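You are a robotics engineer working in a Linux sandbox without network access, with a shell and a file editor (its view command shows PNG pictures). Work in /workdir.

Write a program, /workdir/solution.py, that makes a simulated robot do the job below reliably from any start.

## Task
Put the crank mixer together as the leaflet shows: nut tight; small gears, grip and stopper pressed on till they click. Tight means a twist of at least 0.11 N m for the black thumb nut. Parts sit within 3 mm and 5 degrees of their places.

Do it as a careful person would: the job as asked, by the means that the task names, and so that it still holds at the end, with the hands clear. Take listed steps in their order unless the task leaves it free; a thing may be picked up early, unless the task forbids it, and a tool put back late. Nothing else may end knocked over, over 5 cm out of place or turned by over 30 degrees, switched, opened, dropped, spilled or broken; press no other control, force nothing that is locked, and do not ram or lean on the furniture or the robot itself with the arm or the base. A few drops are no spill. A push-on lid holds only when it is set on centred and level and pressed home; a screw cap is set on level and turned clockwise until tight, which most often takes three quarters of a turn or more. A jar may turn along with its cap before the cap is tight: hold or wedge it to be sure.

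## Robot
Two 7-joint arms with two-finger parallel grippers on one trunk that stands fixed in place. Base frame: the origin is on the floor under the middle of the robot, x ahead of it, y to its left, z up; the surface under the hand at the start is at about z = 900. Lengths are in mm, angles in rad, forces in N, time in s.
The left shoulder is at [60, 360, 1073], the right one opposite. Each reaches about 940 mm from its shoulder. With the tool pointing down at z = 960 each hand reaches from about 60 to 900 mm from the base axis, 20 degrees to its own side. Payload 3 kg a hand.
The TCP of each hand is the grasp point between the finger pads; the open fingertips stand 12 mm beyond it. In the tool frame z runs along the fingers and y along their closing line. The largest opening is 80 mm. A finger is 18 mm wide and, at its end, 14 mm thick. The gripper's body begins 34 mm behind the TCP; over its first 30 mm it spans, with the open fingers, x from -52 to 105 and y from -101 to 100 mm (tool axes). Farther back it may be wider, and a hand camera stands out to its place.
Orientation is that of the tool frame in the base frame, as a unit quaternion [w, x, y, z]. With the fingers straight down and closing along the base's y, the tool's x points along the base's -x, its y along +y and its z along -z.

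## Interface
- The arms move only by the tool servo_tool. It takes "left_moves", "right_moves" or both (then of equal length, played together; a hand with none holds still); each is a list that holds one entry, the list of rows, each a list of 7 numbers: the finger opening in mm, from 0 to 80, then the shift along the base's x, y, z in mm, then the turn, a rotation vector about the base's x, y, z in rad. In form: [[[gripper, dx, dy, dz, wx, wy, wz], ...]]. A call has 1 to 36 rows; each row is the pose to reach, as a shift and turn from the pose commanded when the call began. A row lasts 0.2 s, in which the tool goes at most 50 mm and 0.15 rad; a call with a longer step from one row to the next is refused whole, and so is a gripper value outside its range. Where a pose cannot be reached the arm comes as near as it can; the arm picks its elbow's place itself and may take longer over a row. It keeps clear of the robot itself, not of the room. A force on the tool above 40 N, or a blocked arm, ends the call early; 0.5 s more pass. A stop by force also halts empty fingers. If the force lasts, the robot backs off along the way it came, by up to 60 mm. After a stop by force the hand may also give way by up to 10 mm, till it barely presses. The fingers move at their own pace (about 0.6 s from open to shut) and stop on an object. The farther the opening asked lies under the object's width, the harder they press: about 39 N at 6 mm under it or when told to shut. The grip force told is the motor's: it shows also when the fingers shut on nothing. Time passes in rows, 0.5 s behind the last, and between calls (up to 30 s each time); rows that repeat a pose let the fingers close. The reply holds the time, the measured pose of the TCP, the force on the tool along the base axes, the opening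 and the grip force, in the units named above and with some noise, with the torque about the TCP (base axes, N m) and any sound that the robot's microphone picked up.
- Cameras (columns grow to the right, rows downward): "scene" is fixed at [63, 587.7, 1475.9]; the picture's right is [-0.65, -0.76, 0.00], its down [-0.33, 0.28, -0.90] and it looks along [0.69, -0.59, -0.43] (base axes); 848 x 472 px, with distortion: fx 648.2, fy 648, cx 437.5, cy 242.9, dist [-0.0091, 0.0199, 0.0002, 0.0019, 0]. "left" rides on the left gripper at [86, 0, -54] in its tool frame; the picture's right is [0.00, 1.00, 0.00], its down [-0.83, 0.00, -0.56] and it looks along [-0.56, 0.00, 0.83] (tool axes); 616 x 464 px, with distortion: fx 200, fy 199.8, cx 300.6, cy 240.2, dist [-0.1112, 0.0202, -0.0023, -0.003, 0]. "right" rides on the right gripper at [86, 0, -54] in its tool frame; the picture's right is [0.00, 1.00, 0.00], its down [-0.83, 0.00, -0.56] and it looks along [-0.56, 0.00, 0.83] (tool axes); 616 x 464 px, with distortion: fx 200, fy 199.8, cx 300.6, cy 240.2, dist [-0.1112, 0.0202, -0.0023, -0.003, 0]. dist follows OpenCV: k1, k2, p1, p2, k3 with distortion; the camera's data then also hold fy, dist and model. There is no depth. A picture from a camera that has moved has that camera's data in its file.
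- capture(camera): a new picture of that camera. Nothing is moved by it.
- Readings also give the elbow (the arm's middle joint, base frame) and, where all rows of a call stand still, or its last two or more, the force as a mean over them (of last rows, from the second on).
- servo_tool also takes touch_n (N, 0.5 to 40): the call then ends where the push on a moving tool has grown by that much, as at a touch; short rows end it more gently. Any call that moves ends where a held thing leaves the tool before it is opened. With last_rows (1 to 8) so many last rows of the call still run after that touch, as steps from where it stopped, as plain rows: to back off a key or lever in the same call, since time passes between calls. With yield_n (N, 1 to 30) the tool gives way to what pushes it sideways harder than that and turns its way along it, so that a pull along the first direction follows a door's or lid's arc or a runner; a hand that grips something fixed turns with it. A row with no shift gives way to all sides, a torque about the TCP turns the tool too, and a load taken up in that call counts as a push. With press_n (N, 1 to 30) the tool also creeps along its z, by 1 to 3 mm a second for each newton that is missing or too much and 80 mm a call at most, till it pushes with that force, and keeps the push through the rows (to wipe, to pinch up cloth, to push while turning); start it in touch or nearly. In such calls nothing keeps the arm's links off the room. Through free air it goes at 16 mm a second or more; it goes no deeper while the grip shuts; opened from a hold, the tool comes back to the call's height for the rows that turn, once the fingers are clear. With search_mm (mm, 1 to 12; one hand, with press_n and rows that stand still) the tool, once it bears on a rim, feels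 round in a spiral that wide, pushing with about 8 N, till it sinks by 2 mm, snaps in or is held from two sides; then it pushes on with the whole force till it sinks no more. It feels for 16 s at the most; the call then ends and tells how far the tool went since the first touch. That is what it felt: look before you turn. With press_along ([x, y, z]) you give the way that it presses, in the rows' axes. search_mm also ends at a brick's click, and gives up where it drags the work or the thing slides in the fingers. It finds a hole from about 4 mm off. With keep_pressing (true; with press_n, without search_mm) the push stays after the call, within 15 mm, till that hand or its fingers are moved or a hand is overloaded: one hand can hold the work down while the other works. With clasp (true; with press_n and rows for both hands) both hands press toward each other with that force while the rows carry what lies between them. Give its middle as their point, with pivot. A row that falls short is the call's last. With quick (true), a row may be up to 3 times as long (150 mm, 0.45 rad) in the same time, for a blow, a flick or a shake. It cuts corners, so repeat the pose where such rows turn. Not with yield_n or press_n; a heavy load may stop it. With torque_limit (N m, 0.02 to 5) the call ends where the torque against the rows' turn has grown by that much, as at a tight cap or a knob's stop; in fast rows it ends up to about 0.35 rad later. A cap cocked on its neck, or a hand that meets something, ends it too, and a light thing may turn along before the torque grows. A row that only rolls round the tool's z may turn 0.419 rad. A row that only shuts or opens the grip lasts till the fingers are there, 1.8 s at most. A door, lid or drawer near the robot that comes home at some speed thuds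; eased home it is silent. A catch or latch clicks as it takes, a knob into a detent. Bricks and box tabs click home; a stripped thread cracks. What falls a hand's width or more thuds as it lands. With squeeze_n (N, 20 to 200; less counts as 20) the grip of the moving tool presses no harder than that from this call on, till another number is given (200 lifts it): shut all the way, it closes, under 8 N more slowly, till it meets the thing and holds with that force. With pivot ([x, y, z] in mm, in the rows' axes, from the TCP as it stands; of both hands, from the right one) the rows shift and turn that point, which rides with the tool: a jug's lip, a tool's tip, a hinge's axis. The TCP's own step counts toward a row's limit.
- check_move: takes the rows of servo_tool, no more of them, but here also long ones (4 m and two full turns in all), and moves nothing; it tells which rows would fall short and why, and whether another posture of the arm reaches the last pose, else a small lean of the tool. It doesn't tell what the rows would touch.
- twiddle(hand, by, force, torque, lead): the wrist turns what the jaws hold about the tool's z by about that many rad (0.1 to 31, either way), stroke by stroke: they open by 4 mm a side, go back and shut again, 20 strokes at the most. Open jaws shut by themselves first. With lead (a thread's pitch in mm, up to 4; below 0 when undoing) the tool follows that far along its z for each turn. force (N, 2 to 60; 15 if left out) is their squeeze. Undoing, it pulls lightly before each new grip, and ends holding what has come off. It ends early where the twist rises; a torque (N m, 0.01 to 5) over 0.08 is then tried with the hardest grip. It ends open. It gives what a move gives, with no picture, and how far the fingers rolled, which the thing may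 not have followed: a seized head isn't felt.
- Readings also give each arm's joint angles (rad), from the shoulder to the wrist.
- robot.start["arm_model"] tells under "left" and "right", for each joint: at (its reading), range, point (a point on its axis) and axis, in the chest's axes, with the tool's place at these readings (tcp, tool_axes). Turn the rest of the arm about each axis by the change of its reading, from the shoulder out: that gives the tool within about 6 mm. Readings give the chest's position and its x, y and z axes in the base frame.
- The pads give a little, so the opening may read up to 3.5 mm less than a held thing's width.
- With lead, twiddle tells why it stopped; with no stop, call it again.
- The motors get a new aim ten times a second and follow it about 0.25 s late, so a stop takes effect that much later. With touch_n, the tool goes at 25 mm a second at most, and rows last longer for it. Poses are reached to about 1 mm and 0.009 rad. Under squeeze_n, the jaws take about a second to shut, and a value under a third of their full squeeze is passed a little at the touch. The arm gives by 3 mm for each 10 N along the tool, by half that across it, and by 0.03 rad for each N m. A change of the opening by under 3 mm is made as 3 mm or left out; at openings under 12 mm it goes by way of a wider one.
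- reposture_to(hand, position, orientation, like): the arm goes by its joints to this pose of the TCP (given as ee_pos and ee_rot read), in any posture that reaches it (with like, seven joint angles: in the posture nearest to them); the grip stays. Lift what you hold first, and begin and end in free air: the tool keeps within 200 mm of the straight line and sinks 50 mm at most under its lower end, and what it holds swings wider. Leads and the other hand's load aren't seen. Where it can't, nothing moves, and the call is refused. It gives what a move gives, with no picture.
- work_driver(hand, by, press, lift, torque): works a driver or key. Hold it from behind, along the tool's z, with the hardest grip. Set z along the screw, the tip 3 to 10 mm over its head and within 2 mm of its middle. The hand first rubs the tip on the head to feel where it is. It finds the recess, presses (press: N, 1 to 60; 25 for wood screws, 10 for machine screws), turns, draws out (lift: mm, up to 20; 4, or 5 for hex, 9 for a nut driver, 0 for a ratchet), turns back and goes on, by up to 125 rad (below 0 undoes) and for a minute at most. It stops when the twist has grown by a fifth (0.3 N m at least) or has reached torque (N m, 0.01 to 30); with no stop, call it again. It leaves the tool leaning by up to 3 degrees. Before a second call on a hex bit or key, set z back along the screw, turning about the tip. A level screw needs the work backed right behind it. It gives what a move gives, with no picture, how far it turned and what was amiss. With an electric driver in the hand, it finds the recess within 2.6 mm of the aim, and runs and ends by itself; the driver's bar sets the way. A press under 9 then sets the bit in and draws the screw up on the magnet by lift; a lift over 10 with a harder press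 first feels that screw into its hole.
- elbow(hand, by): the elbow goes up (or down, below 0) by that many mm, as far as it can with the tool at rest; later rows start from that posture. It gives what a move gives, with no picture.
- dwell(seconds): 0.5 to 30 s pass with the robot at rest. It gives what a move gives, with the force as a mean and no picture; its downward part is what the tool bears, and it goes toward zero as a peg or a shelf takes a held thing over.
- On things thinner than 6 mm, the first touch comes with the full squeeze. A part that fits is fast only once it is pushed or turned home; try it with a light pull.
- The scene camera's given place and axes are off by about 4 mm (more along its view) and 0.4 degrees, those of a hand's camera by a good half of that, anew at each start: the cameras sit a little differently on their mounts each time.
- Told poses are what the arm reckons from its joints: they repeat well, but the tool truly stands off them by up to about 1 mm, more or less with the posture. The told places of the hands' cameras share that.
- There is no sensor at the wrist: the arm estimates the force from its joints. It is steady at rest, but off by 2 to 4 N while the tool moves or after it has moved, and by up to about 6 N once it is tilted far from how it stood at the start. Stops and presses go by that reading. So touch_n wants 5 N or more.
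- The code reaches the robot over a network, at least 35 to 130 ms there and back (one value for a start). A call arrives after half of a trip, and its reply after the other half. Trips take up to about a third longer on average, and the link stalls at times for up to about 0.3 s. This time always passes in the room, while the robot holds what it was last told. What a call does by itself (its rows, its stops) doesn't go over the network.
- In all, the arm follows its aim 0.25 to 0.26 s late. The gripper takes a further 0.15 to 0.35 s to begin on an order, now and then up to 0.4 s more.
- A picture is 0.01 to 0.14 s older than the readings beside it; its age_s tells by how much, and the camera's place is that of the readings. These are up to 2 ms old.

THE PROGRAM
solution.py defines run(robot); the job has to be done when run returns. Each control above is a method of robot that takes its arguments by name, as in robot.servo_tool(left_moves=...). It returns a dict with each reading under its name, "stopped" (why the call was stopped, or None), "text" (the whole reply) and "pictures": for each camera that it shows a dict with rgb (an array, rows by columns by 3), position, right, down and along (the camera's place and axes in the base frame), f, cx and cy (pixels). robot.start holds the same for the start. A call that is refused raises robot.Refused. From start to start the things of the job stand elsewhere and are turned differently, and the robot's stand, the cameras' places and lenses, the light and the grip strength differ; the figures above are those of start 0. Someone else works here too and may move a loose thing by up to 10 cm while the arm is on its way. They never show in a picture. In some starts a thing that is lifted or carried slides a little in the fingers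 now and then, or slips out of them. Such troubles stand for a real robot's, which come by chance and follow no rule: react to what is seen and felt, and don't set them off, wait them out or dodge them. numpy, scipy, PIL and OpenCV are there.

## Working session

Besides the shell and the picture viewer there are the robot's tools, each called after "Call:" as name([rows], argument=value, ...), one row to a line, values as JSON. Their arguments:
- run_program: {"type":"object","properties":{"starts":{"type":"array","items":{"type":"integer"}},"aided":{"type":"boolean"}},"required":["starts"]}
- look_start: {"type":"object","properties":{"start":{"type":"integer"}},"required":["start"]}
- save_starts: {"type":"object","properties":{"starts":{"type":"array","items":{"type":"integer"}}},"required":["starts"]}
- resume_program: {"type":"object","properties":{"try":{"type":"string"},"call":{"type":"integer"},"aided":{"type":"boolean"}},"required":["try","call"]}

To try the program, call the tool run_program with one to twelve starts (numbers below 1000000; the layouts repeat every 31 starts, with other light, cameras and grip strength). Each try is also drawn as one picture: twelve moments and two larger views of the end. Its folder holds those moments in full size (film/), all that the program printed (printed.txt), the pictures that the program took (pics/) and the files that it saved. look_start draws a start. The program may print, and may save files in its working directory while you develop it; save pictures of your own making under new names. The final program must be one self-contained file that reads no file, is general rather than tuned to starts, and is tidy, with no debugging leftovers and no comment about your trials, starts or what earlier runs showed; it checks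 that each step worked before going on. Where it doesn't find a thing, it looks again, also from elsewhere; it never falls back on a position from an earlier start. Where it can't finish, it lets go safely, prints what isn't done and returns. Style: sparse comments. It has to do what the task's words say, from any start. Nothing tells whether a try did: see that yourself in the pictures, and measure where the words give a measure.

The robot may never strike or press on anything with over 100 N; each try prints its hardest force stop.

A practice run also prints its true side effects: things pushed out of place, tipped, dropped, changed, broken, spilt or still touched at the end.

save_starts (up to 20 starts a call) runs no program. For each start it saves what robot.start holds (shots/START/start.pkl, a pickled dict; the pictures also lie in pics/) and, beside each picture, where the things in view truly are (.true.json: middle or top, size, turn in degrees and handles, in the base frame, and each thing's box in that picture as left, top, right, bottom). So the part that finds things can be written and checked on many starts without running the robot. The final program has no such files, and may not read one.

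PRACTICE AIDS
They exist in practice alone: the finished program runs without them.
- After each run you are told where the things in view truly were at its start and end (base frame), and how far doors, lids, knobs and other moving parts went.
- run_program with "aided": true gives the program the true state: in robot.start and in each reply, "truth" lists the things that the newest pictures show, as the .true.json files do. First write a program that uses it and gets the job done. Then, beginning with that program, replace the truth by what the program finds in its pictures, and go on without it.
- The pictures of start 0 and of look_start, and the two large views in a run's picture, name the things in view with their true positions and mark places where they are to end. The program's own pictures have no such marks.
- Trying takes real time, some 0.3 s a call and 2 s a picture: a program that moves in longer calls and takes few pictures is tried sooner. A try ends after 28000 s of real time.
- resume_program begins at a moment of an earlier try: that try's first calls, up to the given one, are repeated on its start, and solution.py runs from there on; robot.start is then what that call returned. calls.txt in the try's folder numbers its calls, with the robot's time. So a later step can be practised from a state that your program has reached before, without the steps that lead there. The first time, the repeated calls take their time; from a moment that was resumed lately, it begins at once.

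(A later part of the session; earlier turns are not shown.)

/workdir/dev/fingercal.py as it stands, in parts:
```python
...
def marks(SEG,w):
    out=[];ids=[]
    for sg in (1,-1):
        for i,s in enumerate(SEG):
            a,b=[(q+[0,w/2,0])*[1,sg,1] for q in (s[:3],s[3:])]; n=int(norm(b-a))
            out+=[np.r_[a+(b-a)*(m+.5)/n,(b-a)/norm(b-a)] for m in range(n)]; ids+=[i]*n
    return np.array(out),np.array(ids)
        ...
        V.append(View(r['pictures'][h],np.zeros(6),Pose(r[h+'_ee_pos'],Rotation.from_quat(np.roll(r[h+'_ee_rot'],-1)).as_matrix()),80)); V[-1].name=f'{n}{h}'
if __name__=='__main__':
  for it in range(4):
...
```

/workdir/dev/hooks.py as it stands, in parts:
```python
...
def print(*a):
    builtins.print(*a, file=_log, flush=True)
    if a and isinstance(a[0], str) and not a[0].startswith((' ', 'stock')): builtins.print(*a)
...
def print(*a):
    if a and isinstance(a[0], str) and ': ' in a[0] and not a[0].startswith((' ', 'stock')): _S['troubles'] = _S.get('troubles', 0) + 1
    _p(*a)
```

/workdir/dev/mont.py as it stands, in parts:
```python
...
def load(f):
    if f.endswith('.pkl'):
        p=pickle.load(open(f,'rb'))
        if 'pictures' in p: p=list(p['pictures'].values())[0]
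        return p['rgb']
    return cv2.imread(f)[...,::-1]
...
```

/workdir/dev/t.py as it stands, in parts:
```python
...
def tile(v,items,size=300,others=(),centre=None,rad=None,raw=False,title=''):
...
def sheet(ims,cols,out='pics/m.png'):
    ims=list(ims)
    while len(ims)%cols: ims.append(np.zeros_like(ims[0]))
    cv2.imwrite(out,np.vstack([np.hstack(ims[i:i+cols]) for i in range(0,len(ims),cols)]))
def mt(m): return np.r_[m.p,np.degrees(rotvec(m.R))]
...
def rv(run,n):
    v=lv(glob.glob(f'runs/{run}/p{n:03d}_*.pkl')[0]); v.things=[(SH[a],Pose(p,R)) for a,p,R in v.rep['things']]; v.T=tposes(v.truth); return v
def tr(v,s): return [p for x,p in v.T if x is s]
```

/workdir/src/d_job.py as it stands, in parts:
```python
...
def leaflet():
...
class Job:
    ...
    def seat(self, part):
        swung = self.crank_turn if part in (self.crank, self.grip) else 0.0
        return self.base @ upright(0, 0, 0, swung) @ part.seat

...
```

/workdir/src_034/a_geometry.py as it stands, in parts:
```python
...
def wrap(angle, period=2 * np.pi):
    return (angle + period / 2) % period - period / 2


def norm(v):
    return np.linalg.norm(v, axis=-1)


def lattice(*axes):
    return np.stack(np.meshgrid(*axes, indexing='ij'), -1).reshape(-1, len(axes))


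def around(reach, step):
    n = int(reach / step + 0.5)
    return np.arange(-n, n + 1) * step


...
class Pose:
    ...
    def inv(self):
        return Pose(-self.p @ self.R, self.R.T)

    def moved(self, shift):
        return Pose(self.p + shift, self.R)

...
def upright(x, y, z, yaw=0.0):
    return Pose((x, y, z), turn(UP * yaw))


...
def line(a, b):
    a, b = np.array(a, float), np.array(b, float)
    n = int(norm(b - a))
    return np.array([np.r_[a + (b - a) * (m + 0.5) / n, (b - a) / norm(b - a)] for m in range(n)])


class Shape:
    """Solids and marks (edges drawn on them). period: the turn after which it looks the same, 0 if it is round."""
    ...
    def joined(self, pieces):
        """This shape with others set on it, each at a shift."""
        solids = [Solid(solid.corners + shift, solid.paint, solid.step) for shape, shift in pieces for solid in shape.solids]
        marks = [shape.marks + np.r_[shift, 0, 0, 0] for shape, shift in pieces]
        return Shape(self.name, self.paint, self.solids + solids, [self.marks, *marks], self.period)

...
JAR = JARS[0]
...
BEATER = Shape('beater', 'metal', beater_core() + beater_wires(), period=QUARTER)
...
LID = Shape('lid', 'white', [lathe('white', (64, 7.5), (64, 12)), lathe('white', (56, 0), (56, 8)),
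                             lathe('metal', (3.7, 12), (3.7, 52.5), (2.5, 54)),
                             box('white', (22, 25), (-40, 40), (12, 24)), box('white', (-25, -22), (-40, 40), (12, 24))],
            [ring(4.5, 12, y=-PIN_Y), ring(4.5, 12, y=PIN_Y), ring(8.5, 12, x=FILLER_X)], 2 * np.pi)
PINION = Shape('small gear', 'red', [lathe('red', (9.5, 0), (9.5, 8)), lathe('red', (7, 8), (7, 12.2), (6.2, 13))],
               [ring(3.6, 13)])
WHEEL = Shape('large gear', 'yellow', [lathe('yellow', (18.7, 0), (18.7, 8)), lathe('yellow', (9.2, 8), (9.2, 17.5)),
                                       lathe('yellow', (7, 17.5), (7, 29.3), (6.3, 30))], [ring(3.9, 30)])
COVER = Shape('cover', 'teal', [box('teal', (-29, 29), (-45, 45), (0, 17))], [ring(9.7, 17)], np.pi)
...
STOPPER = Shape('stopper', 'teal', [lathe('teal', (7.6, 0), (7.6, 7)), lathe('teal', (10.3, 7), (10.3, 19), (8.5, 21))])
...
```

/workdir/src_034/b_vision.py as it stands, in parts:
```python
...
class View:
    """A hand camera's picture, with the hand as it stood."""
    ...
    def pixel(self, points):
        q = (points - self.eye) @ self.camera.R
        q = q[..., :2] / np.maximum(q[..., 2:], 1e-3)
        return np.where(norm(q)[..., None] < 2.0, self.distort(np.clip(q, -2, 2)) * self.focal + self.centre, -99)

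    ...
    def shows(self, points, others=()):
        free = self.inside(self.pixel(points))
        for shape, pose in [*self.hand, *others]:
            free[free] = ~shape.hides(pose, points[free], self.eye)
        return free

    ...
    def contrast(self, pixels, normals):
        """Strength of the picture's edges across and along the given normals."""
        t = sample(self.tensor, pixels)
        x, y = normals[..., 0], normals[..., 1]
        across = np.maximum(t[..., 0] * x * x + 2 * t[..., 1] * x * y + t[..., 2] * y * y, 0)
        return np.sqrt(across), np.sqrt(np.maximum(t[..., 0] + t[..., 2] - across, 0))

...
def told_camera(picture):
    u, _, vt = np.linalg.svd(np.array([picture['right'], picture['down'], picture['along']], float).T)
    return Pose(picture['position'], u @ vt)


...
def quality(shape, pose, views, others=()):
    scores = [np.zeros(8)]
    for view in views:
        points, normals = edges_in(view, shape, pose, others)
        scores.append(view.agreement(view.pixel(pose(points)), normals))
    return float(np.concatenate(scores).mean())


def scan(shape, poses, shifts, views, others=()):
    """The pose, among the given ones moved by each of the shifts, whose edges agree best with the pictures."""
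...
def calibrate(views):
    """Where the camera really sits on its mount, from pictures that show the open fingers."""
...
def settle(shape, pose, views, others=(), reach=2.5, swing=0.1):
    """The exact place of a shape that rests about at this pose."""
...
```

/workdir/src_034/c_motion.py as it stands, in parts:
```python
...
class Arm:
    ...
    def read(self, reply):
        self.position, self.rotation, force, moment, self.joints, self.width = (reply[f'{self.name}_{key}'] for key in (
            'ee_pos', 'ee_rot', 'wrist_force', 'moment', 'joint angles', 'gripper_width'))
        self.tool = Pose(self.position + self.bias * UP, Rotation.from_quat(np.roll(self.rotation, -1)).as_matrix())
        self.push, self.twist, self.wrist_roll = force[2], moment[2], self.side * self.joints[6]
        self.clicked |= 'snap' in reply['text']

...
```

```bash
cd /workdir; for f in $(grep -l "slipped out of the fingers$" runs/*/log.txt 2>/dev/null); do echo "== $f"; grep -B5 -A0 "slipped out of the fingers$" $f | cut -c1-210 | tail -14; done | tail -150
```

```text
== runs/016_start2/log.txt
stock top 964.2 bias -0.6 missing [] cpu 8: jar err [-0.2 -0.   0.2] yaw -0.9; beater err [-0.6 -0.   0.2] yaw -0.9; beater err [ 0.2 -0.   0.2] yaw -0.9; lid err [-0.2 -0.   0.2] yaw 0.1; small gear err [-0.1 
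 t140 left plan small gear [589.93 290.15 982.2   -0.79   0.  ]
   #27 part small gear L0.79 q0.50 err [-0.4  0.1  0.2]
   #28 part small gear L0.80 q0.49 err [-0.7  0.2  0.2]
   t162.4 ! heard: thud stopped in row 7 (left hand): the held thing left the tool; the commanded pose is now the measured one
small gear: it slipped out of the fingers
== runs/016_start6/log.txt
 t99 left plan lid [ 729.08  314.35 1004.4    -3.14    0.  ]
   #16 check jar L0.64 q0.41 err [0.3 0.3 0.4] yaw -0.3
   #16 part lid L0.96 q0.61 err [-0.7  0.8  0.4] yaw -0.3
   #17 part lid L0.97 q0.63 err [-0.8  0.4  0.4] yaw 0.0
   t114.5 ! stopped in row 10 (left hand): the held thing left the tool; the commanded pose is now the measured one
lid: it slipped out of the fingers
== runs/017_start11/log.txt
 t370 right plan grip [ 753.85 -330.48  993.9     2.36    0.  ]
   #54 check jar L0.34 q0.46 err [-2.4 -0.1  0.9] yaw -4.6
   #54 part grip L0.90 q0.53 err [-0.6  0.2  0.9]
   #55 part grip L0.96 q0.60 err [-0.5  0.3  0.9]
   t381.9 ! heard: thud stopped in row 7 (right hand): the held thing left the tool; the commanded pose is now the measured one
grip: it slipped out of the fingers
--
 t449 right plan stopper [ 684.17 -395.08  987.9     2.88    0.  ]
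   #66 check jar L0.74 q0.47 err [-0.6  2.   0.9] yaw -5.1
   #66 part stopper L0.86 q0.48 err [0.  0.4 0.9]
   #67 part stopper L0.88 q0.52 err [0.4 0.3 0.9]
   t464.6 ! stopped in row 7 (right hand): the held thing left the tool; the commanded pose is now the measured one
stopper: it slipped out of the fingers
== runs/022_start20/log.txt
 t171 left plan small gear [640.25 355.26 981.4   -1.57   0.  ]
   #29 check jar L0.70 q0.39 err [-1.8 -0.4 -0.6] yaw -0.7
   #29 part small gear L0.82 q0.51 err [ 0.1 -0.6 -0.6]
   #30 part small gear L0.86 q0.44 err [ 1.2 -0.4 -0.6]
   t183.1 ! heard: thud stopped in row 8 (left hand): the held thing left the tool; the commanded pose is now the measured one
small gear: it slipped out of the fingers
stock top 963.4 bias -0.5 missing [] cpu 16: 
 t199 left plan small gear [640.16 354.16 981.4   -0.79   0.  ]
   #36 part small gear L0.85 q0.52 err [-0.1 -0.8 -0.6]
   #37 part small gear L0.87 q0.52 err [-0.1 -1.1 -0.6]
   t229.8 ! stopped in row 5 (left hand): the held thing left the tool; the commanded pose is now the measured one
small gear: it slipped out of the fingers
== runs/028_start127/log.txt
 t186 left plan small gear [589.17 405.31 983.3   -1.57   0.  ]
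   #29 check jar L0.69 q0.42 at [649.9  84.2 965.3] yaw -0.3
   #29 part small gear L0.86 q0.50 at [591.2 406.4 965.3] yaw -0.0
   #30 part small gear L0.91 q0.48 at [590.5 405.8 965.3] yaw 0.0
   t198.6 ! heard: thud, thud stopped in row 8 (left hand): the held thing left the tool; the commanded pose is now the measured one
small gear: it slipped out of the fingers
== runs/028_start129/log.txt
 t115 left plan lid [ 730.5   264.57 1005.     -1.57    0.  ]
   #16 check jar L0.59 q0.36 at [660.2  -6.7 965. ] yaw -0.0
   #16 part lid L0.93 q0.72 at [731.2 265.8 965. ] yaw -0.5
   #17 part lid L0.93 q0.74 at [730.8 265.6 965. ] yaw -0.6
   t127.5 ! heard: thud stopped in row 9 (left hand): the held thing left the tool; the commanded pose is now the measured one
lid: it slipped out of the fingers
== runs/028_start130/log.txt
 t264 right plan crank [614.6  -95.36 978.4    1.57   0.  ]
   #47 check jar L0.77 q0.54 at [659.9  39.  964.4] yaw 1.2
   #47 part crank L0.88 q0.67 at [614.7 -95.  964.4] yaw -0.1
   #48 part crank L0.90 q0.65 at [614.4 -94.3 964.4] yaw -0.1
   t275.7 ! stopped in row 5 (right hand): the held thing left the tool; the commanded pose is now the measured one
crank: it slipped out of the fingers
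== runs/031_start142/log.txt
 t118 left plan lid [ 729.16  314.03 1004.5    -1.57    0.  ]
   #16 check jar L0.72 q0.39 at [658.7  42.3 964.5] yaw -0.1
   #16 part lid L0.96 q0.71 at [729.7 315.7 964.5] yaw -0.3
   #17 part lid L0.94 q0.70 at [729.9 315.1 964.5] yaw -0.4
   t129.3 ! stopped in row 5 (left hand): the held thing left the tool; the commanded pose is now the measured one
lid: it slipped out of the fingers
== runs/031_start144/log.txt
 t557 right plan stopper [ 734.4  -295.56  988.71    2.88   -0.15]
   #75 check jar L0.77 q0.53 at [688.1  38.6 964.5] yaw -12.3
   #75 part stopper L0.86 q0.56 at [ 734.6 -295.8  964.5] yaw -0.0
   #76 part stopper L0.90 q0.59 at [ 735.5 -295.3  964.5] yaw -0.0
   t572.4 ! heard: thud stopped in row 10 (right hand): the held thing left the tool; the commanded pose is now the measured one
stopper: it slipped out of the fingers
== runs/031_start146/log.txt
 t450 right square lid -0.6 crank 1.3 offset [0.49 0.12 0.  ]
 t450 right plan grip [ 753.88 -230.19  994.1    -0.79    0.  ]
   #59 part grip L0.76 q0.58 at [ 754.1 -229.3  965.1] yaw 0.0
   #60 part grip L0.85 q0.64 at [ 754.3 -229.6  965.1] yaw 0.0
   t463.1 ! stopped in row 5 (right hand): the held thing left the tool; the commanded pose is now the measured one
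grip: it slipped out of the fingers
== runs/031_start147/log.txt
 t117 left plan lid [ 729.3   315.25 1004.2    -1.57    0.  ]
   #16 check jar L0.50 q0.36 at [660.1  41.9 964.2] yaw -0.4
   #16 part lid L0.95 q0.69 at [730.1 314.9 964.2] yaw -0.3
   #17 part lid L0.95 q0.69 at [729.9 314.8 964.2] yaw -0.4
   t130.9 ! stopped in row 5 (left hand): the held thing left the tool; the commanded pose is now the measured one
lid: it slipped out of the fingers
stock top 964.2 bias -0.4 missing [] cpu 22: 
 t148 left plan lid [ 727.89  315.71 1004.2     0.      0.  ]
   #23 part lid L0.96 q0.69 at [728.3 315.2 964.2] yaw 0.2
   #24 part lid L0.96 q0.68 at [728.4 315.5 964.2] yaw 0.2
   t187.6 ! heard: thud stopped in row 8 (left hand): the held thing left the tool; the commanded pose is now the measured one
lid: it slipped out of the fingers
```

```bash
cd /workdir; cat > solution.py <<'E'
def run(robot):
    print(robot.start['text'][:900])
    r = robot.capture(camera='left')
    print([t for t in r.get('truth', []) if 'small' in t['name'] or 'lid' in t['name']])
E
```

```text
(no output)
```

Call:
resume_program(try="034_start156", call=123, aided=true)

```text
start 156: the program ran to its end; ended at 225 s after 1 calls; force stops 0; side effects: mixer pinion0 is still touched; picture: runs/035_start156/film.png
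truly, at the start (base frame, mm): mixer jar middle [660.0, 40.0, 1010.0], turned -90.0 degrees; wire beater middle [785.0, 165.0, 1013.0], turned -90.0 degrees; wire beater middle [700.0, 165.0, 1013.0], turned -90.0 degrees; geared lid middle [730.0, 315.0, 991.0], turned -90.0 degrees; large yellow gear middle [590.0, 200.0, 979.0], turned -90.0 degrees; gear cover middle [755.0, -120.0, 973.0], turned -90.0 degrees; white crank middle [615.0, -119.0, 976.0], turned -90.0 degrees; small red gear middle [590.0, 355.0, 970.0], turned -90.0 degrees; small red gear middle [590.0, 290.0, 970.0], turned -90.0 degrees; black thumb nut middle [615.0, -230.0, 972.0], turned -90.0 degrees; red crank grip middle [755.0, -230.0, 980.0], turned -90.0 degrees; teal stopper middle [685.0, -295.0, 974.0], turned -90.0 degrees; kitchen scale tare button middle [664.0, 465.0, 919.0], slid to -0.0 (shut 0.0, open 2.0); pastry board middle [685.0, 40.0, 942.0], turned -90.0 degrees
truly, at the end (base frame, mm): mixer jar middle [660.0, 40.0, 1010.0], turned -90.0 degrees; wire beater middle [660.0, 67.0, 1023.0], turned -89.0 degrees; wire beater middle [660.0, 13.0, 1023.0], turned -90.0 degrees; geared lid middle [661.0, 40.0, 1076.0], turned -91.0 degrees; large yellow gear middle [590.0, 200.0, 979.0], turned -90.0 degrees; gear cover middle [755.0, -120.0, 973.0], turned -90.0 degrees; white crank middle [615.0, -119.0, 976.0], turned -90.0 degrees; small red gear middle [673.0, 62.0, 1085.0], turned -121.0 degrees; small red gear middle [660.0, 13.0, 1068.0], turned -88.0 degrees; black thumb nut middle [615.0, -230.0, 972.0], turned -90.0 degrees; red crank grip middle [755.0, -230.0, 980.0], turned -90.0 degrees; teal stopper middle [685.0, -295.0, 974.0], turned -90.0 degrees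; pastry board middle [685.0, 40.0, 942.0], turned -90.0 degrees; lid middle [960.0, 50.0, 944.0], turned -82.0 degrees; cream cheese tub middle [960.0, 50.0, 923.0], turned -82.0 degrees; dial middle [890.0, 350.0, 948.0], turned to 0.0 degrees (shut 0.0, open 355.0)
truly, parts that move: kitchen scale tare button slides from 0 (shut) to 2 (open) mm: -0 at the start, -0 to -0 on the way, -0 at the end; dial turns from 0 (shut) to 355 (open) degrees: 0 at the start, 0 to 0 on the way, 0 at the end
clock: 224.7
left_ee_pos: [674.2, 62.6, 1093.0]
left_ee_rot: [0.0, 0.999, 0.046, 0.0]
left_wrist_force: [-0.7, 1.5, 0.4]
left_moment: [-0.26, -0.07, -0.19]
left_gripper_width: 15.6
left_grip_force: 37.4
left_joint angles: [0.157, 0.438, 0.374, 1.438, -0.162, 1.295, -2.506]
left_elbow: [256.0, 297.9, 1326.8]
right_ee_pos: [469.9, -369.7, 1200.7]
right_ee_rot: [0.0, -0.148, 0.989, -0.001]
right_wrist_force: [0.2, -0.3, 0.2]
right_moment: [0.05, 0.03, 0.05]
right_gripper_width: 79.7
right_grip_force: 0.1
right_joint angles: [0.11, -0.476, -0.106, 2.215, -0.052, 1.401, -0.272]
right_elbow: [-10.1, -377.0, 1390.9]
left joints allow a turn about the tool's z of: [1.222, -4.712]
chest position: [0.0, 0.1, 1073.0]
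chest axes: [[1.0, 0.0, 0.0], [0.0, 1.0, -0.0001], [0.0, 0.0001, 1.0]]
[{'name': 'geared lid', 'centre': [661.0, 40.0, 1076.0], 'size': [128.0, 128.0, 54.0], 'yaw': -91.0, 'tilt': 0, 'foot_top_z': [1049.0, 1103.0]}, {'name': 'small red gear', 'centre': [673.0, 62.0, 1085.0], 'size': [17.0, 17.0, 13.0], 'yaw': -121.0, 'tilt': 0, 'foot_top_z': [1078.0, 1091.0]}, {'name': 'small red gear', 'centre': [660.0, 13.0, 1068.0], 'size': [17.0, 17.0, 13.0], 'yaw': -88.0, 'tilt': 0, 'foot_top_z': [1062.0, 1075.0]}, {'name': 'lid', 'centre': [960.0, 50.0, 944.0], 'size': [100.0, 100.0, 10.0], 'yaw': -82.0, 'tilt': 0, 'foot_top_z': [939.0, 949.0]}]
```

```bash
cd /workdir; cp dev/solution_034.py solution.py; cat dev/t.py; cat runs/034_start156/pics/144_left.json; echo; cat runs/034_start156/pics/000_left.json
```

```text
import json,sys,glob,pickle,time,re
for f in sorted(glob.glob('/workdir/src/[a-z]_*.py')): exec(compile(open(f).read(),f,'exec'))
np.set_printoptions(precision=2,suppress=True,linewidth=200)
NOM=Pose([85.75,0,-54.68],turn(np.radians([-26.8,-26.8,87.08])))
def lv(f,mount=None):
    r=pickle.load(open(f,'rb')); pic=list(r['pictures'].values())[0]
    if 'hand' in r: p,R,w=r['hand']; tool=Pose(p,R)
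    else:
        tool=told_camera(pic)@NOM.inv(); w=80
    if mount is None: mount=Pose(*r['mount']) if 'mount' in r else NOM
    v=View(pic,mount,tool,w); v.truth=r.get('truth',[]); v.name=f.split('/')[-1][:-4]; v.rep=r; return v
NAMES={'mixer jar':JAR,'wire beater':BEATER,'geared lid':LID,'large yellow gear':WHEEL,'gear cover':COVER,'white crank':CRANK,'small red gear':PINION,'black thumb nut':NUT,'red crank grip':GRIP,'teal stopper':STOPPER}
def tposes(T):
    out=[]
    for t in T:
        if t['name'] in NAMES:
            s=NAMES[t['name']]; P=upright(t['centre'][0],t['centre'][1],t['foot_top_z'][0],np.radians(t['yaw']+90))
            if s is CRANK: P=P@Pose((0,24,0))
            out.append((s,P))
    return out
def tile(v,items,size=300,others=(),centre=None,rad=None,raw=False,title=''):
    s,P=items[0]; px=v.pixel(P(s.corners)); c=(px.min(0)+px.max(0))/2 if centre is None else np.array(centre); r=rad or np.ptp(px,axis=0).max()*0.62+4; k=size/(2*r)
    M=np.array([[-k,0,size/2+k*c[0]],[0,-k,size/2+k*c[1]]])
    im=cv2.warpAffine(v.rgb,M,(size,size),flags=cv2.INTER_CUBIC); im=np.clip(im,0,255).astype(np.uint8)[...,::-1].copy()
    if not raw:
      for i,(s,P) in enumerate(items):
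        if s in (FINGER,PALM): pts=s.outline(P.inv()(v.eye))[0]
        else: pts,_=edges_in(v,s,P,others)
        for q in v.pixel(P(pts))@M[:,:2].T+M[:,2]: cv2.circle(im,(int(q[0]*8),int(q[1]*8)),8,[(255,0,0),(255,0,255),(0,255,0)][i%3],-1,cv2.LINE_AA,3)
    cv2.putText(im,title or v.name,(3,12),0,0.42,(0,255,255),1); return im
def sheet(ims,cols,out='pics/m.png'):
    ims=list(ims)
    while len(ims)%cols: ims.append(np.zeros_like(ims[0]))
    cv2.imwrite(out,np.vstack([np.hstack(ims[i:i+cols]) for i in range(0,len(ims),cols)]))
def mt(m): return np.r_[m.p,np.degrees(rotvec(m.R))]
def startview(n,h,mount=NOM):
    r=pickle.load(open(f'shots/{n}/start.pkl','rb'))
    v=View(r['pictures'][h],mount,Pose(r[h+'_ee_pos'],Rotation.from_quat(np.roll(r[h+'_ee_rot'],-1)).as_matrix()),80); v.name=f'{n}{h}'; v.truth=json.load(open(f'shots/{n}/pics/000_{h}.true.json'))['things']; return v
def md(m): return mt(NOM.inv()@m)
class Ax:
    def __init__(s,xr,yr,size=640):
        s.im=np.full((size,size,3),255,np.uint8); s.o=np.array([xr[0],yr[1]]); s.k=np.array([size/(xr[1]-xr[0]),-size/(yr[1]-yr[0])])
        for t in np.arange(-4,4,.25):
            x,y=((t-s.o)*s.k).astype(int); cv2.line(s.im,(x,0),(x,size),(220,)*3); cv2.line(s.im,(0,y),(size,y),(220,)*3); cv2.putText(s.im,str(t),(x,size-3),0,.35,(0,0,0)); cv2.putText(s.im,str(t),(0,y),0,.35,(0,0,0))
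    def plot(s,x,y,*a,c=(0,0,0),ms=2):
        for q in (np.c_[x,y]-s.o)*s.k: cv2.circle(s.im,tuple(map(int,q)),ms-1,c,-1)
def alltruth(n):
    T={}
    for h in ('left','right','scene'):
        for t in json.load(open(f'shots/{n}/pics/000_{h}.true.json'))['things']: T[t['name'],tuple(t['centre'])]=t
    return list(T.values())
COL={'wood':(60,130,190),'red':(0,0,255),'yellow':(0,255,255),'teal':(200,200,0),'white':(255,255,255),'black':(120,0,120)}
def painted(v):
    im=np.zeros(v.rgb.shape,np.uint8)
    for k,c in COL.items(): im[v.paints[k]>0]=c
    return im
def bgr(v): return v.rgb.astype(np.uint8)[...,::-1].copy()
SH={s.name:s for s in (JAR,BEATER,LID,PINION,WHEEL,COVER,CRANK,NUT,GRIP,STOPPER)}
def rv(run,n):
    v=lv(glob.glob(f'runs/{run}/p{n:03d}_*.pkl')[0]); v.things=[(SH[a],Pose(p,R)) for a,p,R in v.rep['things']]; v.T=tposes(v.truth); return v
def tr(v,s): return [p for x,p in v.T if x is s]
{"position": [731.2, 117.4, 1148.0], "right": [0.5838, -0.8118, -0.0005], "down": [-0.6704, -0.4825, 0.5637], "along": [-0.4579, -0.3288, -0.826], "f": 200.0, "cx": 300.6, "cy": 240.2, "fy": 199.8, "dist": [-0.1112, 0.0202, -0.0023, -0.003, 0], "model": "radial", "age_s": 0.114}
{"position": [445.1, 281.6, 1305.7], "right": [0.0003, 1.0, 0.001], "down": [0.8271, -0.0008, 0.5621], "along": [0.5621, 0.0007, -0.8271], "f": 200.0, "cx": 300.6, "cy": 240.2, "fy": 199.8, "dist": [-0.1112, 0.0202, -0.0023, -0.003, 0], "model": "radial", "age_s": 0.116}
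```

```bash
cd /workdir; cat > dev/png.py <<'E'
exec(open('/workdir/dev/t.py').read())
TOLD=Pose([86,0,-54],np.array([[0,1,0],[-0.8271,0,-0.5621],[-0.5621,0,0.8271]]).T)
def pv(run,name,mount=None,w=80):
    d=f'/workdir/runs/{run}/pics/{name}'
    pic=json.load(open(d+'.json')); pic['rgb']=cv2.imread(d+'.png')[...,::-1].copy()
    tool=told_camera(pic)@TOLD.inv()
    v=View(pic,mount or TOLD,tool,w); v.name=name; return v
E
cat > /tmp/a1.py <<'E'
exec(open('/workdir/dev/png.py').read())
R='034_start156'
vs=[pv(R,n) for n in ('000_left','019_left','021_left')]
m=calibrate(vs); print(mt(TOLD.inv()@m))
v1,v2=pv(R,'142_left',m,15.6),pv(R,'144_left',m,15.6)
print(v1.tool.p,v2.tool.p)
shape=LID.joined([(PINION,(0,-27,12.5))])
pose=upright(660.5,40,1049.5,-0.02)
ims=[]
for v in (v1,v2):
    others=[(JAR,upright(660,40,964.5)),(BEATER,upright(660,13,973.5)),(BEATER,upright(660,67,973.5)),(PINION,upright(*v.tool.p[:2],v.tool.p[2]-15))]
    near=scan(shape,[pose],lattice(around(24,1.2),around(24,1.2),[0]),[v],others)
    p=settle(shape,near,[v],others,swing=0.7)
    p0=settle(shape,pose,[v],others,swing=0.1)
    print(near.p,p.p,p.yaw,quality(shape,p,[v],others),'| prior',p0.p,p0.yaw,quality(shape,p0,[v],others))
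    ims+=[tile(v,[(shape,p)],600,others),tile(v,[(shape,p0)],600,others)]
    pose=p
sheet(ims,2)
E
python3 /tmp/a1.py
```

```text
[ 0.32 -0.76 -0.46  0.03 -0.01 -0.05]
[ 660.45   68.3  1139.96] [ 661.28   67.15 1094.17]
[ 660.5   41.2 1049.5] [ 659.93   40.5  1049.5 ] -0.013520024675774274 0.5281936411490024 | prior [ 659.93   40.5  1049.5 ] -0.01401245902931057 0.5278029781368045
[ 659.93   40.5  1049.5 ] [ 659.49   40.11 1049.5 ] -0.015304996117920439 0.4675057694635461 | prior [ 659.49   40.11 1049.5 ] -0.015304996117920439 0.4675057694635461
```

View /workdir/pics/m.png

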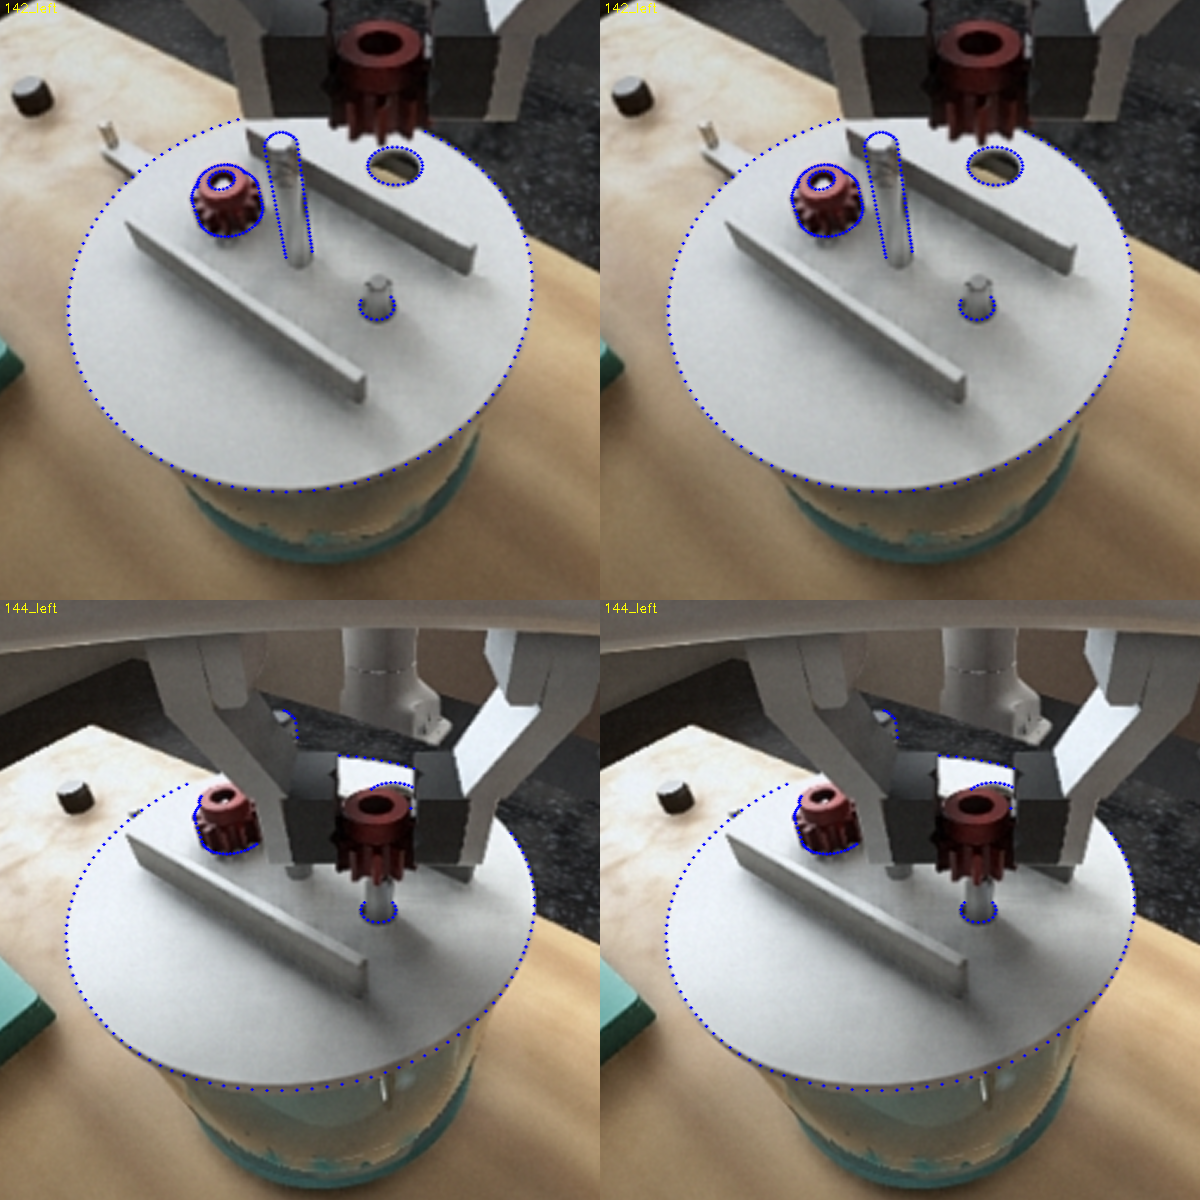

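```bash
cd /workdir; cat > /tmp/a2.py <<'E'
exec(open('/workdir/dev/png.py').read())
R='034_start156'
vs=[pv(R,n) for n in ('000_left','019_left','021_left')]
m=calibrate(vs)
shape=LID.joined([(PINION,(0,-27,12.5))])
rails=[line((x,-40,24),(x,40,24)) for x in (22,25,-22,-25)]
def withmarks(s,marks): return Shape(s.name,s.paint,s.solids,[s.marks,*marks],s.period)
sh2=withmarks(shape,rails)
sh3=withmarks(shape,rails+[line((x,-40,12.1),(x,40,12.1)) for x in (21.8,25.2,-21.8,-25.2)])
for n in ('142_left','144_left'):
    v=pv(R,n,m,15.6)
    others=[(JAR,upright(660,40,964.5)),(BEATER,upright(660,13,973.5)),(BEATER,upright(660,67,973.5)),(PINION,upright(*v.tool.p[:2],v.tool.p[2]-15))]
    for s in (shape,sh2,sh3):
        out=[]
        for a in around(0.7,0.05):
            p=scan(s,[upright(659.7,40.3,1049.5,a)],lattice(around(2.5,.7),around(2.5,.7),[0]),[v],others)
            out.append(quality(s,p,[v],others))
        print(n,' '.join(f'{100*q:.0f}' for q in out))
E
python3 /tmp/a2.py
```

```text
142_left 32 32 32 33 31 29 30 29 29 31 32 34 41 49 52 45 41 34 31 29 31 33 34 32 32 31 29 28 28
142_left 18 20 21 23 23 22 25 24 25 27 27 35 42 52 54 45 35 29 24 22 21 22 23 21 20 18 17 17 17
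142_left 15 17 20 21 21 22 24 25 25 28 31 35 43 52 53 44 36 31 27 24 23 22 20 19 17 15 15 14 14
144_left 42 42 44 43 45 45 46 43 41 42 39 40 44 46 48 46 39 34 31 31 30 30 29 29 26 26 27 28 27
144_left 16 18 20 22 21 24 27 27 27 29 30 31 38 46 53 42 34 29 26 25 24 22 21 19 18 17 17 16 15
144_left 12 14 18 19 19 22 24 25 28 30 32 34 41 48 50 40 34 29 26 25 24 21 19 17 17 17 15 14 14
```

```bash
cd /workdir; for d in runs/0*; do n=$(ls $d/*.pkl 2>/dev/null | wc -l); if [ $n -gt 0 ]; then e=$(grep -c "track lid.*err" $d/log.txt 2>/dev/null); t=$(grep -c "track lid" $d/log.txt 2>/dev/null); echo -n "$(basename $d):$n/$t/$e "; fi; done; echo; grep "track" runs/031_start140/log.txt | head -50
```

```text
004_start0:9// 006_start15:26// 007_start27:36// 008_start0:14// 011_start0:65// 012_start0:8// 013_start0:29// 014_start2:4// 014_start3:4// 014_start5:4// 014_start8:4// 015_start2:89/0/0 015_start8:91/0/0 016_start2:54/7/7 016_start4:59/11/11 016_start6:59/14/14 017_start10:68/24/24 017_start11:80/22/22 017_start7:63/18/18 017_start9:66/22/22 021_start12:92/32/32 021_start13:42/9/9 021_start14:4/0/0 021_start16:80/36/36 021_start17:2/0/0 021_start18:76/32/32 022_start13:80/30/30 022_start14:88/30/30 022_start17:82/32/32 022_start20:96/32/32 024_start1:36/0/0 024_start3:10/0/0 025_start1:142/39/39 025_start12:100/0/0 025_start3:139/35/35 025_start5:97/19/19 026_start1:21/0/0 026_start3:123/21/21 026_start5:121/26/26 028_start124:74/28/0 028_start125:74/28/0 028_start126:74/30/0 028_start127:76/4/0 028_start128:74/30/0 028_start129:77/26/0 028_start130:85/28/0 028_start131:70/26/0 028_start132:81/31/0 028_start133:74/30/0 028_start134:106/8/0 028_start135:75/27/0 030_start124:46/0/0 030_start131:71/26/26 031_start136:74/26/0 031_start137:72/26/0 031_start138:72/26/0 031_start139:70/26/0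 031_start140:74/28/0 031_start141:75/28/0 031_start142:79/28/0 031_start143:72/28/0 031_start144:92/31/0 031_start145:70/26/0 031_start146:81/28/0 031_start147:86/26/0 032_start138:83/36/36 032_start144:78/31/31 033_start136:79/32/32 033_start139:78/31/31 
   #7 track jar L0.93 q0.49 at [660.3 -59.9 964.4] yaw -0.0
   #8 track jar L0.91 q0.56 at [660.4 -60.2 964.4] yaw 0.0
   #9 track jar L0.90 q0.44 at [660.  -60.2 964.4] yaw -0.2
   #13 track jar L0.65 q0.33 at [659.6 -60.1 964.4] yaw -0.1
   #14 track jar L0.62 q0.39 at [660.4 -59.8 964.4] yaw 0.1
   #15 track jar L0.50 q0.34 at [660.  -59.8 964.4] yaw -0.2
   #20 track lid L0.96 q0.64 at [ 660.5  -59.8 1049.4] yaw -0.0
   #24 track lid L0.97 q0.62 at [ 660.3  -60.  1049.4] yaw 0.2
   #25 track lid L0.88 q0.62 at [ 660.4  -60.1 1049.4] yaw 0.1
   #26 track lid L0.95 q0.64 at [ 659.2  -58.7 1049.4] yaw 1.1
   #30 track lid L0.96 q0.61 at [ 659.8  -59.3 1049.4] yaw 0.3
   #31 track lid L0.73 q0.57 at [ 659.3  -59.8 1049.4] yaw 0.3
   #32 track lid L0.81 q0.61 at [ 658.5  -60.2 1049.4] yaw 0.2
   #36 track lid L0.93 q0.58 at [ 658.8  -60.3 1049.4] yaw -0.6
   #37 track lid L0.85 q0.54 at [ 659.1  -60.8 1049.4] yaw -0.2
   #41 track lid L0.98 q0.59 at [ 659.   -60.8 1049.4] yaw 1.0
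   #42 track lid L0.94 q0.64 at [ 659.1  -60.8 1049.4] yaw 1.3
   #46 track lid L0.94 q0.66 at [ 659.5  -61.2 1049.4] yaw 1.1
   #47 track lid L0.93 q0.63 at [ 659.5  -60.8 1049.4] yaw 1.0
   #51 track lid L0.94 q0.62 at [ 659.5  -60.9 1049.4] yaw 1.1
   #52 track lid L0.94 q0.61 at [ 660.3  -59.8 1049.4] yaw -6.3
   #53 track lid L0.95 q0.67 at [ 659.9  -60.2 1049.4] yaw -6.3
   #54 track lid L0.96 q0.66 at [ 659.5  -59.4 1049.4] yaw -5.9
   #55 track lid L0.96 q0.67 at [ 659.6  -60.2 1049.4] yaw -1.2
   #56 track lid L0.96 q0.65 at [ 659.4  -59.3 1049.4] yaw -0.7
   #62 track lid L0.95 q0.68 at [ 659.5  -60.3 1049.4] yaw -1.2
   #63 track lid L0.96 q0.69 at [ 659.4  -60.1 1049.4] yaw -1.3
   #67 track lid L0.94 q0.66 at [ 660.2  -59.4 1049.4] yaw -0.6
   #68 track lid L0.92 q0.63 at [ 659.9  -59.4 1049.4] yaw -0.5
   #69 track lid L0.94 q0.64 at [ 660.2  -59.6 1049.4] yaw -0.5
   #70 track lid L0.94 q0.65 at [ 659.8  -60.5 1049.4] yaw -1.7
   #71 track lid L0.95 q0.62 at [ 659.7  -59.4 1049.4] yaw -0.9
   #72 track lid L0.94 q0.62 at [ 659.5  -59.4 1049.4] yaw -0.9
   #73 track lid L0.94 q0.64 at [ 659.8  -60.7 1049.4] yaw -1.5
```

```bash
cd /workdir; cat > dev/audit_lid.py <<'E'
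exec(open('/workdir/dev/t.py').read())
import os
BASE=Shape('lid','white',LID.solids,[LID.marks[LID.marks[:,2]<13]],LID.period)
rails=[line((x,-40,24),(x,40,24)) for x in (22,25,-22,-25)]
ends=[line((x,y,12.5),(x,y,24)) for x in (23.5,-23.5) for y in (-40.1,40.1)]
VAR={'old':BASE,'rails':Shape('lid','white',LID.solids,[BASE.marks,*rails],LID.period)}
def cases(run):
    L=open(f'runs/{run}/log.txt').read().split('\n')
    for i,l in enumerate(L):
        m=re.match(r'\s+#(\d+) track lid',l)
        if not m: continue
        n=int(m.group(1)); v=rv(run,n)
        fresh=next((re.sub(r'.*fitted [-\d.]+ (.*) L.*',r'\1',x) for x in L[i+1:i+4] if f'#{n} fitted' in x),None)
        lid=[p for s,p in v.things if s is LID][0]
        seats=[(s,p) for s,p in v.things if s in (PINION,WHEEL,COVER,STOPPER) and any(q.shape is s and norm((lid.inv()@p).p+(0,0,85)-q.seat.p)<0.01 for q in leaflet())]
        if fresh and any(s.name==fresh for s,_ in seats): seats.remove([x for x in seats if x[0].name==fresh][-1])
        others=[(s,p) for s,p in v.things if s is not LID and not any(p is q for _,q in seats)]
        yield n,v,lid,[(s,(lid.inv()@p).p) for s,p in seats],others
if __name__=='__main__':
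  out=[]
  for run in sys.argv[2:]:
    for n,v,lid,pieces,others in cases(run):
        row={'run':run,'n':n,'k':len(pieces),'load':v.rep['load'] and v.rep['load'][0],'h':v.tool.p[2]-lid.p[2]}
        T=tr(v,LID)
        for name,b in VAR.items():
            s=b.joined(pieces)
            near=scan(s,[lid],lattice(around(24,1.2),around(24,1.2),[0]),[v],others)
            p=settle(s,near,[v],others,swing=0.7); q=quality(s,p,[v],others)
            rival=max(quality(s,scan(s,[upright(*p.p,p.yaw+a)],lattice(around(2.1,.7),around(2.1,.7),[0]),[v],others),[v],others) for a in around(0.7,0.06) if abs(a)>0.15)
            row[name]=dict(q=q,margin=q-rival,p=p.p,yaw=p.yaw,err=(np.r_[(p.p-T[0].p)[:2],np.degrees(wrap(p.yaw-T[0].yaw))] if T else None))
        row['R']=v.tool.R
        out.append(row)
  pickle.dump(out,open(sys.argv[1],'wb'))
E
(time python3 dev/audit_lid.py /tmp/au1.pkl 032_start138 032_start144 033_start136 030_start131 025_start3 031_start136 031_start137 031_start138 031_start139 031_start140 031_start141 028_start124 028_start125) 2>&1 | tail -4 &
(time python3 dev/audit_lid.py /tmp/au2.pkl 033_start139 026_start3 026_start5 025_start1 022_start20 031_start142 031_start143 031_start144 031_start145 031_start146 031_start147 028_start126 028_start128) 2>&1 | tail -4; wait
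```

```text
Still running in the background as job /tmp/bash_jobs.1000/162f96aaa9ae (pid 10940).
```

```bash
cd /workdir; cat /tmp/bash_jobs.1000/162f96aaa9ae/stdout; python3 - <<'E'
import pickle,numpy as np
np.set_printoptions(precision=2,suppress=True,linewidth=200)
R=pickle.load(open('/tmp/au1.pkl','rb'))+pickle.load(open('/tmp/au2.pkl','rb'))
print(len(R))
for k in ('old','rails'):
    for name,sel in (('open',[r for r in R if r['k']<4]),('covered',[r for r in R if r['k']>=4])):
        m=np.array([r[k]['margin'] for r in sel]); q=np.array([r[k]['q'] for r in sel])
        E=np.array([r[k]['err'] for r in sel if r[k]['err'] is not None])
        Et=np.array([np.r_[r['R'][:2,:2].T@r[k]['err'][:2],r[k]['err'][2]] for r in sel if r[k]['err'] is not None])
        print(k,name,len(sel),'margin pct',np.percentile(m,[0,1,5,50]),'q',np.percentile(q,[0,5,50]),'tool err mean',Et.mean(0),'sd',Et.std(0),'max',abs(E).max(0))
for r in sorted(R,key=lambda r:r['old']['margin'])[:8]: print(r['run'],r['n'],r['k'],r['load'],round(r['h']),round(r['old']['margin'],2),round(r['rails']['margin'],2))
print()
for r in sorted(R,key=lambda r:r['rails']['margin'])[:10]: print(r['run'],r['n'],r['k'],r['load'],round(r['h']),round(r['old']['margin'],2),round(r['rails']['margin'],2))
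d=np.array([np.r_[r['R'][:2,:2].T@(r['rails']['p']-r['old']['p'])[:2],np.degrees(r['rails']['yaw']-r['old']['yaw'])] for r in R if r['k']<4]); print(d.mean(0),d.std(0),abs(d).max(0))
E
```

```text
real	18m3.841s
user	17m27.864s
sys	0m1.060s

real	18m12.404s
user	17m36.193s
sys	0m1.136s
752
old open 299 margin pct [-0.13  0.01  0.05  0.15] q [0.13 0.49 0.58] tool err mean [ 0.37 -0.05  0.01] sd [0.52 0.42 0.67] max [1.29 1.87 1.89]
old covered 453 margin pct [0.05 0.06 0.13 0.2 ] q [0.43 0.56 0.64] tool err mean [ 0.38 -0.12  0.  ] sd [0.66 0.56 0.75] max [1.29 2.53 2.76]
rails open 299 margin pct [-0.15  0.09  0.12  0.23] q [0.1  0.46 0.55] tool err mean [ 0.54 -0.14 -0.03] sd [0.52 0.42 0.44] max [1.72 1.87 1.22]
rails covered 453 margin pct [0.05 0.06 0.13 0.2 ] q [0.43 0.56 0.64] tool err mean [ 0.38 -0.12  0.  ] sd [0.66 0.56 0.75] max [1.29 2.53 2.76]
031_start144 45 3 cover 88 -0.13 -0.1
031_start144 43 3 cover 79 -0.02 -0.15
031_start144 44 3 cover 88 0.01 -0.04
031_start147 45 1 small gear 43 0.01 0.21
031_start141 28 0 small gear 44 0.03 0.15
031_start144 27 0 small gear 44 0.03 0.16
032_start138 48 3 None 67 0.04 0.12
028_start126 42 3 None 61 0.04 0.1

031_start144 43 3 cover 79 -0.02 -0.15
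031_start144 45 3 cover 88 -0.13 -0.1
031_start144 44 3 cover 88 0.01 -0.04
031_start139 67 4 None 62 0.05 0.05
022_start20 88 4 stopper 45 0.06 0.06
031_start142 73 4 stopper 44 0.06 0.06
033_start139 74 4 stopper 45 0.06 0.06
031_start139 66 4 stopper 42 0.06 0.06
032_start144 74 4 stopper 44 0.07 0.07
031_start143 66 4 stopper 44 0.07 0.07
[ 0.16 -0.19 -0.47] [0.26 1.8  4.5 ] [ 1.82 31.14 60.45]
```

```bash
cd /workdir; cat > /tmp/a3.py <<'E'
import sys; sys.argv=['x']
__name__='lib'
exec(open('/workdir/dev/audit_lid.py').read())
data=[]
for run in ('032_start138','033_start136','031_start140','031_start141','031_start146','031_start137','028_start125'):
    for n,v,lid,pieces,others in cases(run):
        if len(pieces)<4:
            s=BASE.joined(pieces); p=settle(s,lid,[v],others)
            data.append((v,p,others+[(a,p.moved(p.R@b)) for a,b in pieces]))
print(len(data))
def score(x,z,side):
    tot=[]
    for v,p,o in data:
        e=p.inv()(v.eye)
        for sg in (1,-1):
            if abs(e[0]-sg*23.5)<15: continue
            nearer=(e[0]*sg>23.5)   # camera on the outer side
            if nearer!=side: continue
            pts=line((sg*x,-38,z),(sg*x,38,z))[:,:3]; f=v.shows(p(pts),o); pts=pts[f]
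            if not len(pts): continue
            px=v.pixel(p(pts)); st=v.pixel(p(pts+(0,0.1,0)))-px; nn=st[:,::-1]*[1,-1]/norm(st)[:,None]
            tot.append(v.contrast(px,nn)[0].mean())
    return np.mean(tot)
for side in (True,False):
    print('camera outside' if side else 'camera inside')
    for z in (23,24,25): print(z,' '.join(f'{x:.1f}:{1000*score(x,z,side):.0f}' for x in np.arange(20.5,27,0.5)))
E
python3 /tmp/a3.py; grep -h " top dz" runs/03[1-3]*/log.txt | awk '{print $5}' | sort -n | uniq -c | awk '{printf "%s×%s ", $2, $1}'
```

```text
81
camera outside
23 20.5:23 21.0:45 21.5:63 22.0:63 22.5:50 23.0:39 23.5:38 24.0:41 24.5:46 25.0:50 25.5:43 26.0:29 26.5:19
24 20.5:11 21.0:23 21.5:44 22.0:62 22.5:62 23.0:50 23.5:39 24.0:38 24.5:42 25.0:46 25.5:49 26.0:41 26.5:28
25 20.5:8 21.0:11 21.5:23 22.0:42 22.5:59 23.0:61 23.5:49 24.0:39 24.5:38 25.0:42 25.5:47 26.0:47 26.5:40
camera inside
23 20.5:53 21.0:74 21.5:91 22.0:95 22.5:85 23.0:69 23.5:56 24.0:48 24.5:43 25.0:39 25.5:33 26.0:25 26.5:20
24 20.5:70 21.0:84 21.5:89 22.0:81 22.5:68 23.0:57 23.5:49 24.0:44 24.5:39 25.0:33 25.5:25 26.0:19 26.5:17
25 20.5:71 21.0:77 21.5:77 22.0:70 22.5:60 23.0:51 23.5:44 24.0:38 24.5:33 25.0:26 25.5:20 26.0:17 26.5:17
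0.8×1 0.9×1 1.0×2 1.1×5 1.2×6 1.3×11 1.4×4 1.5×7 1.6×8 1.7×3 2.1×2 2.2×2 2.3×3 2.4×3 2.5×3 2.6×2 2.8×1 
```

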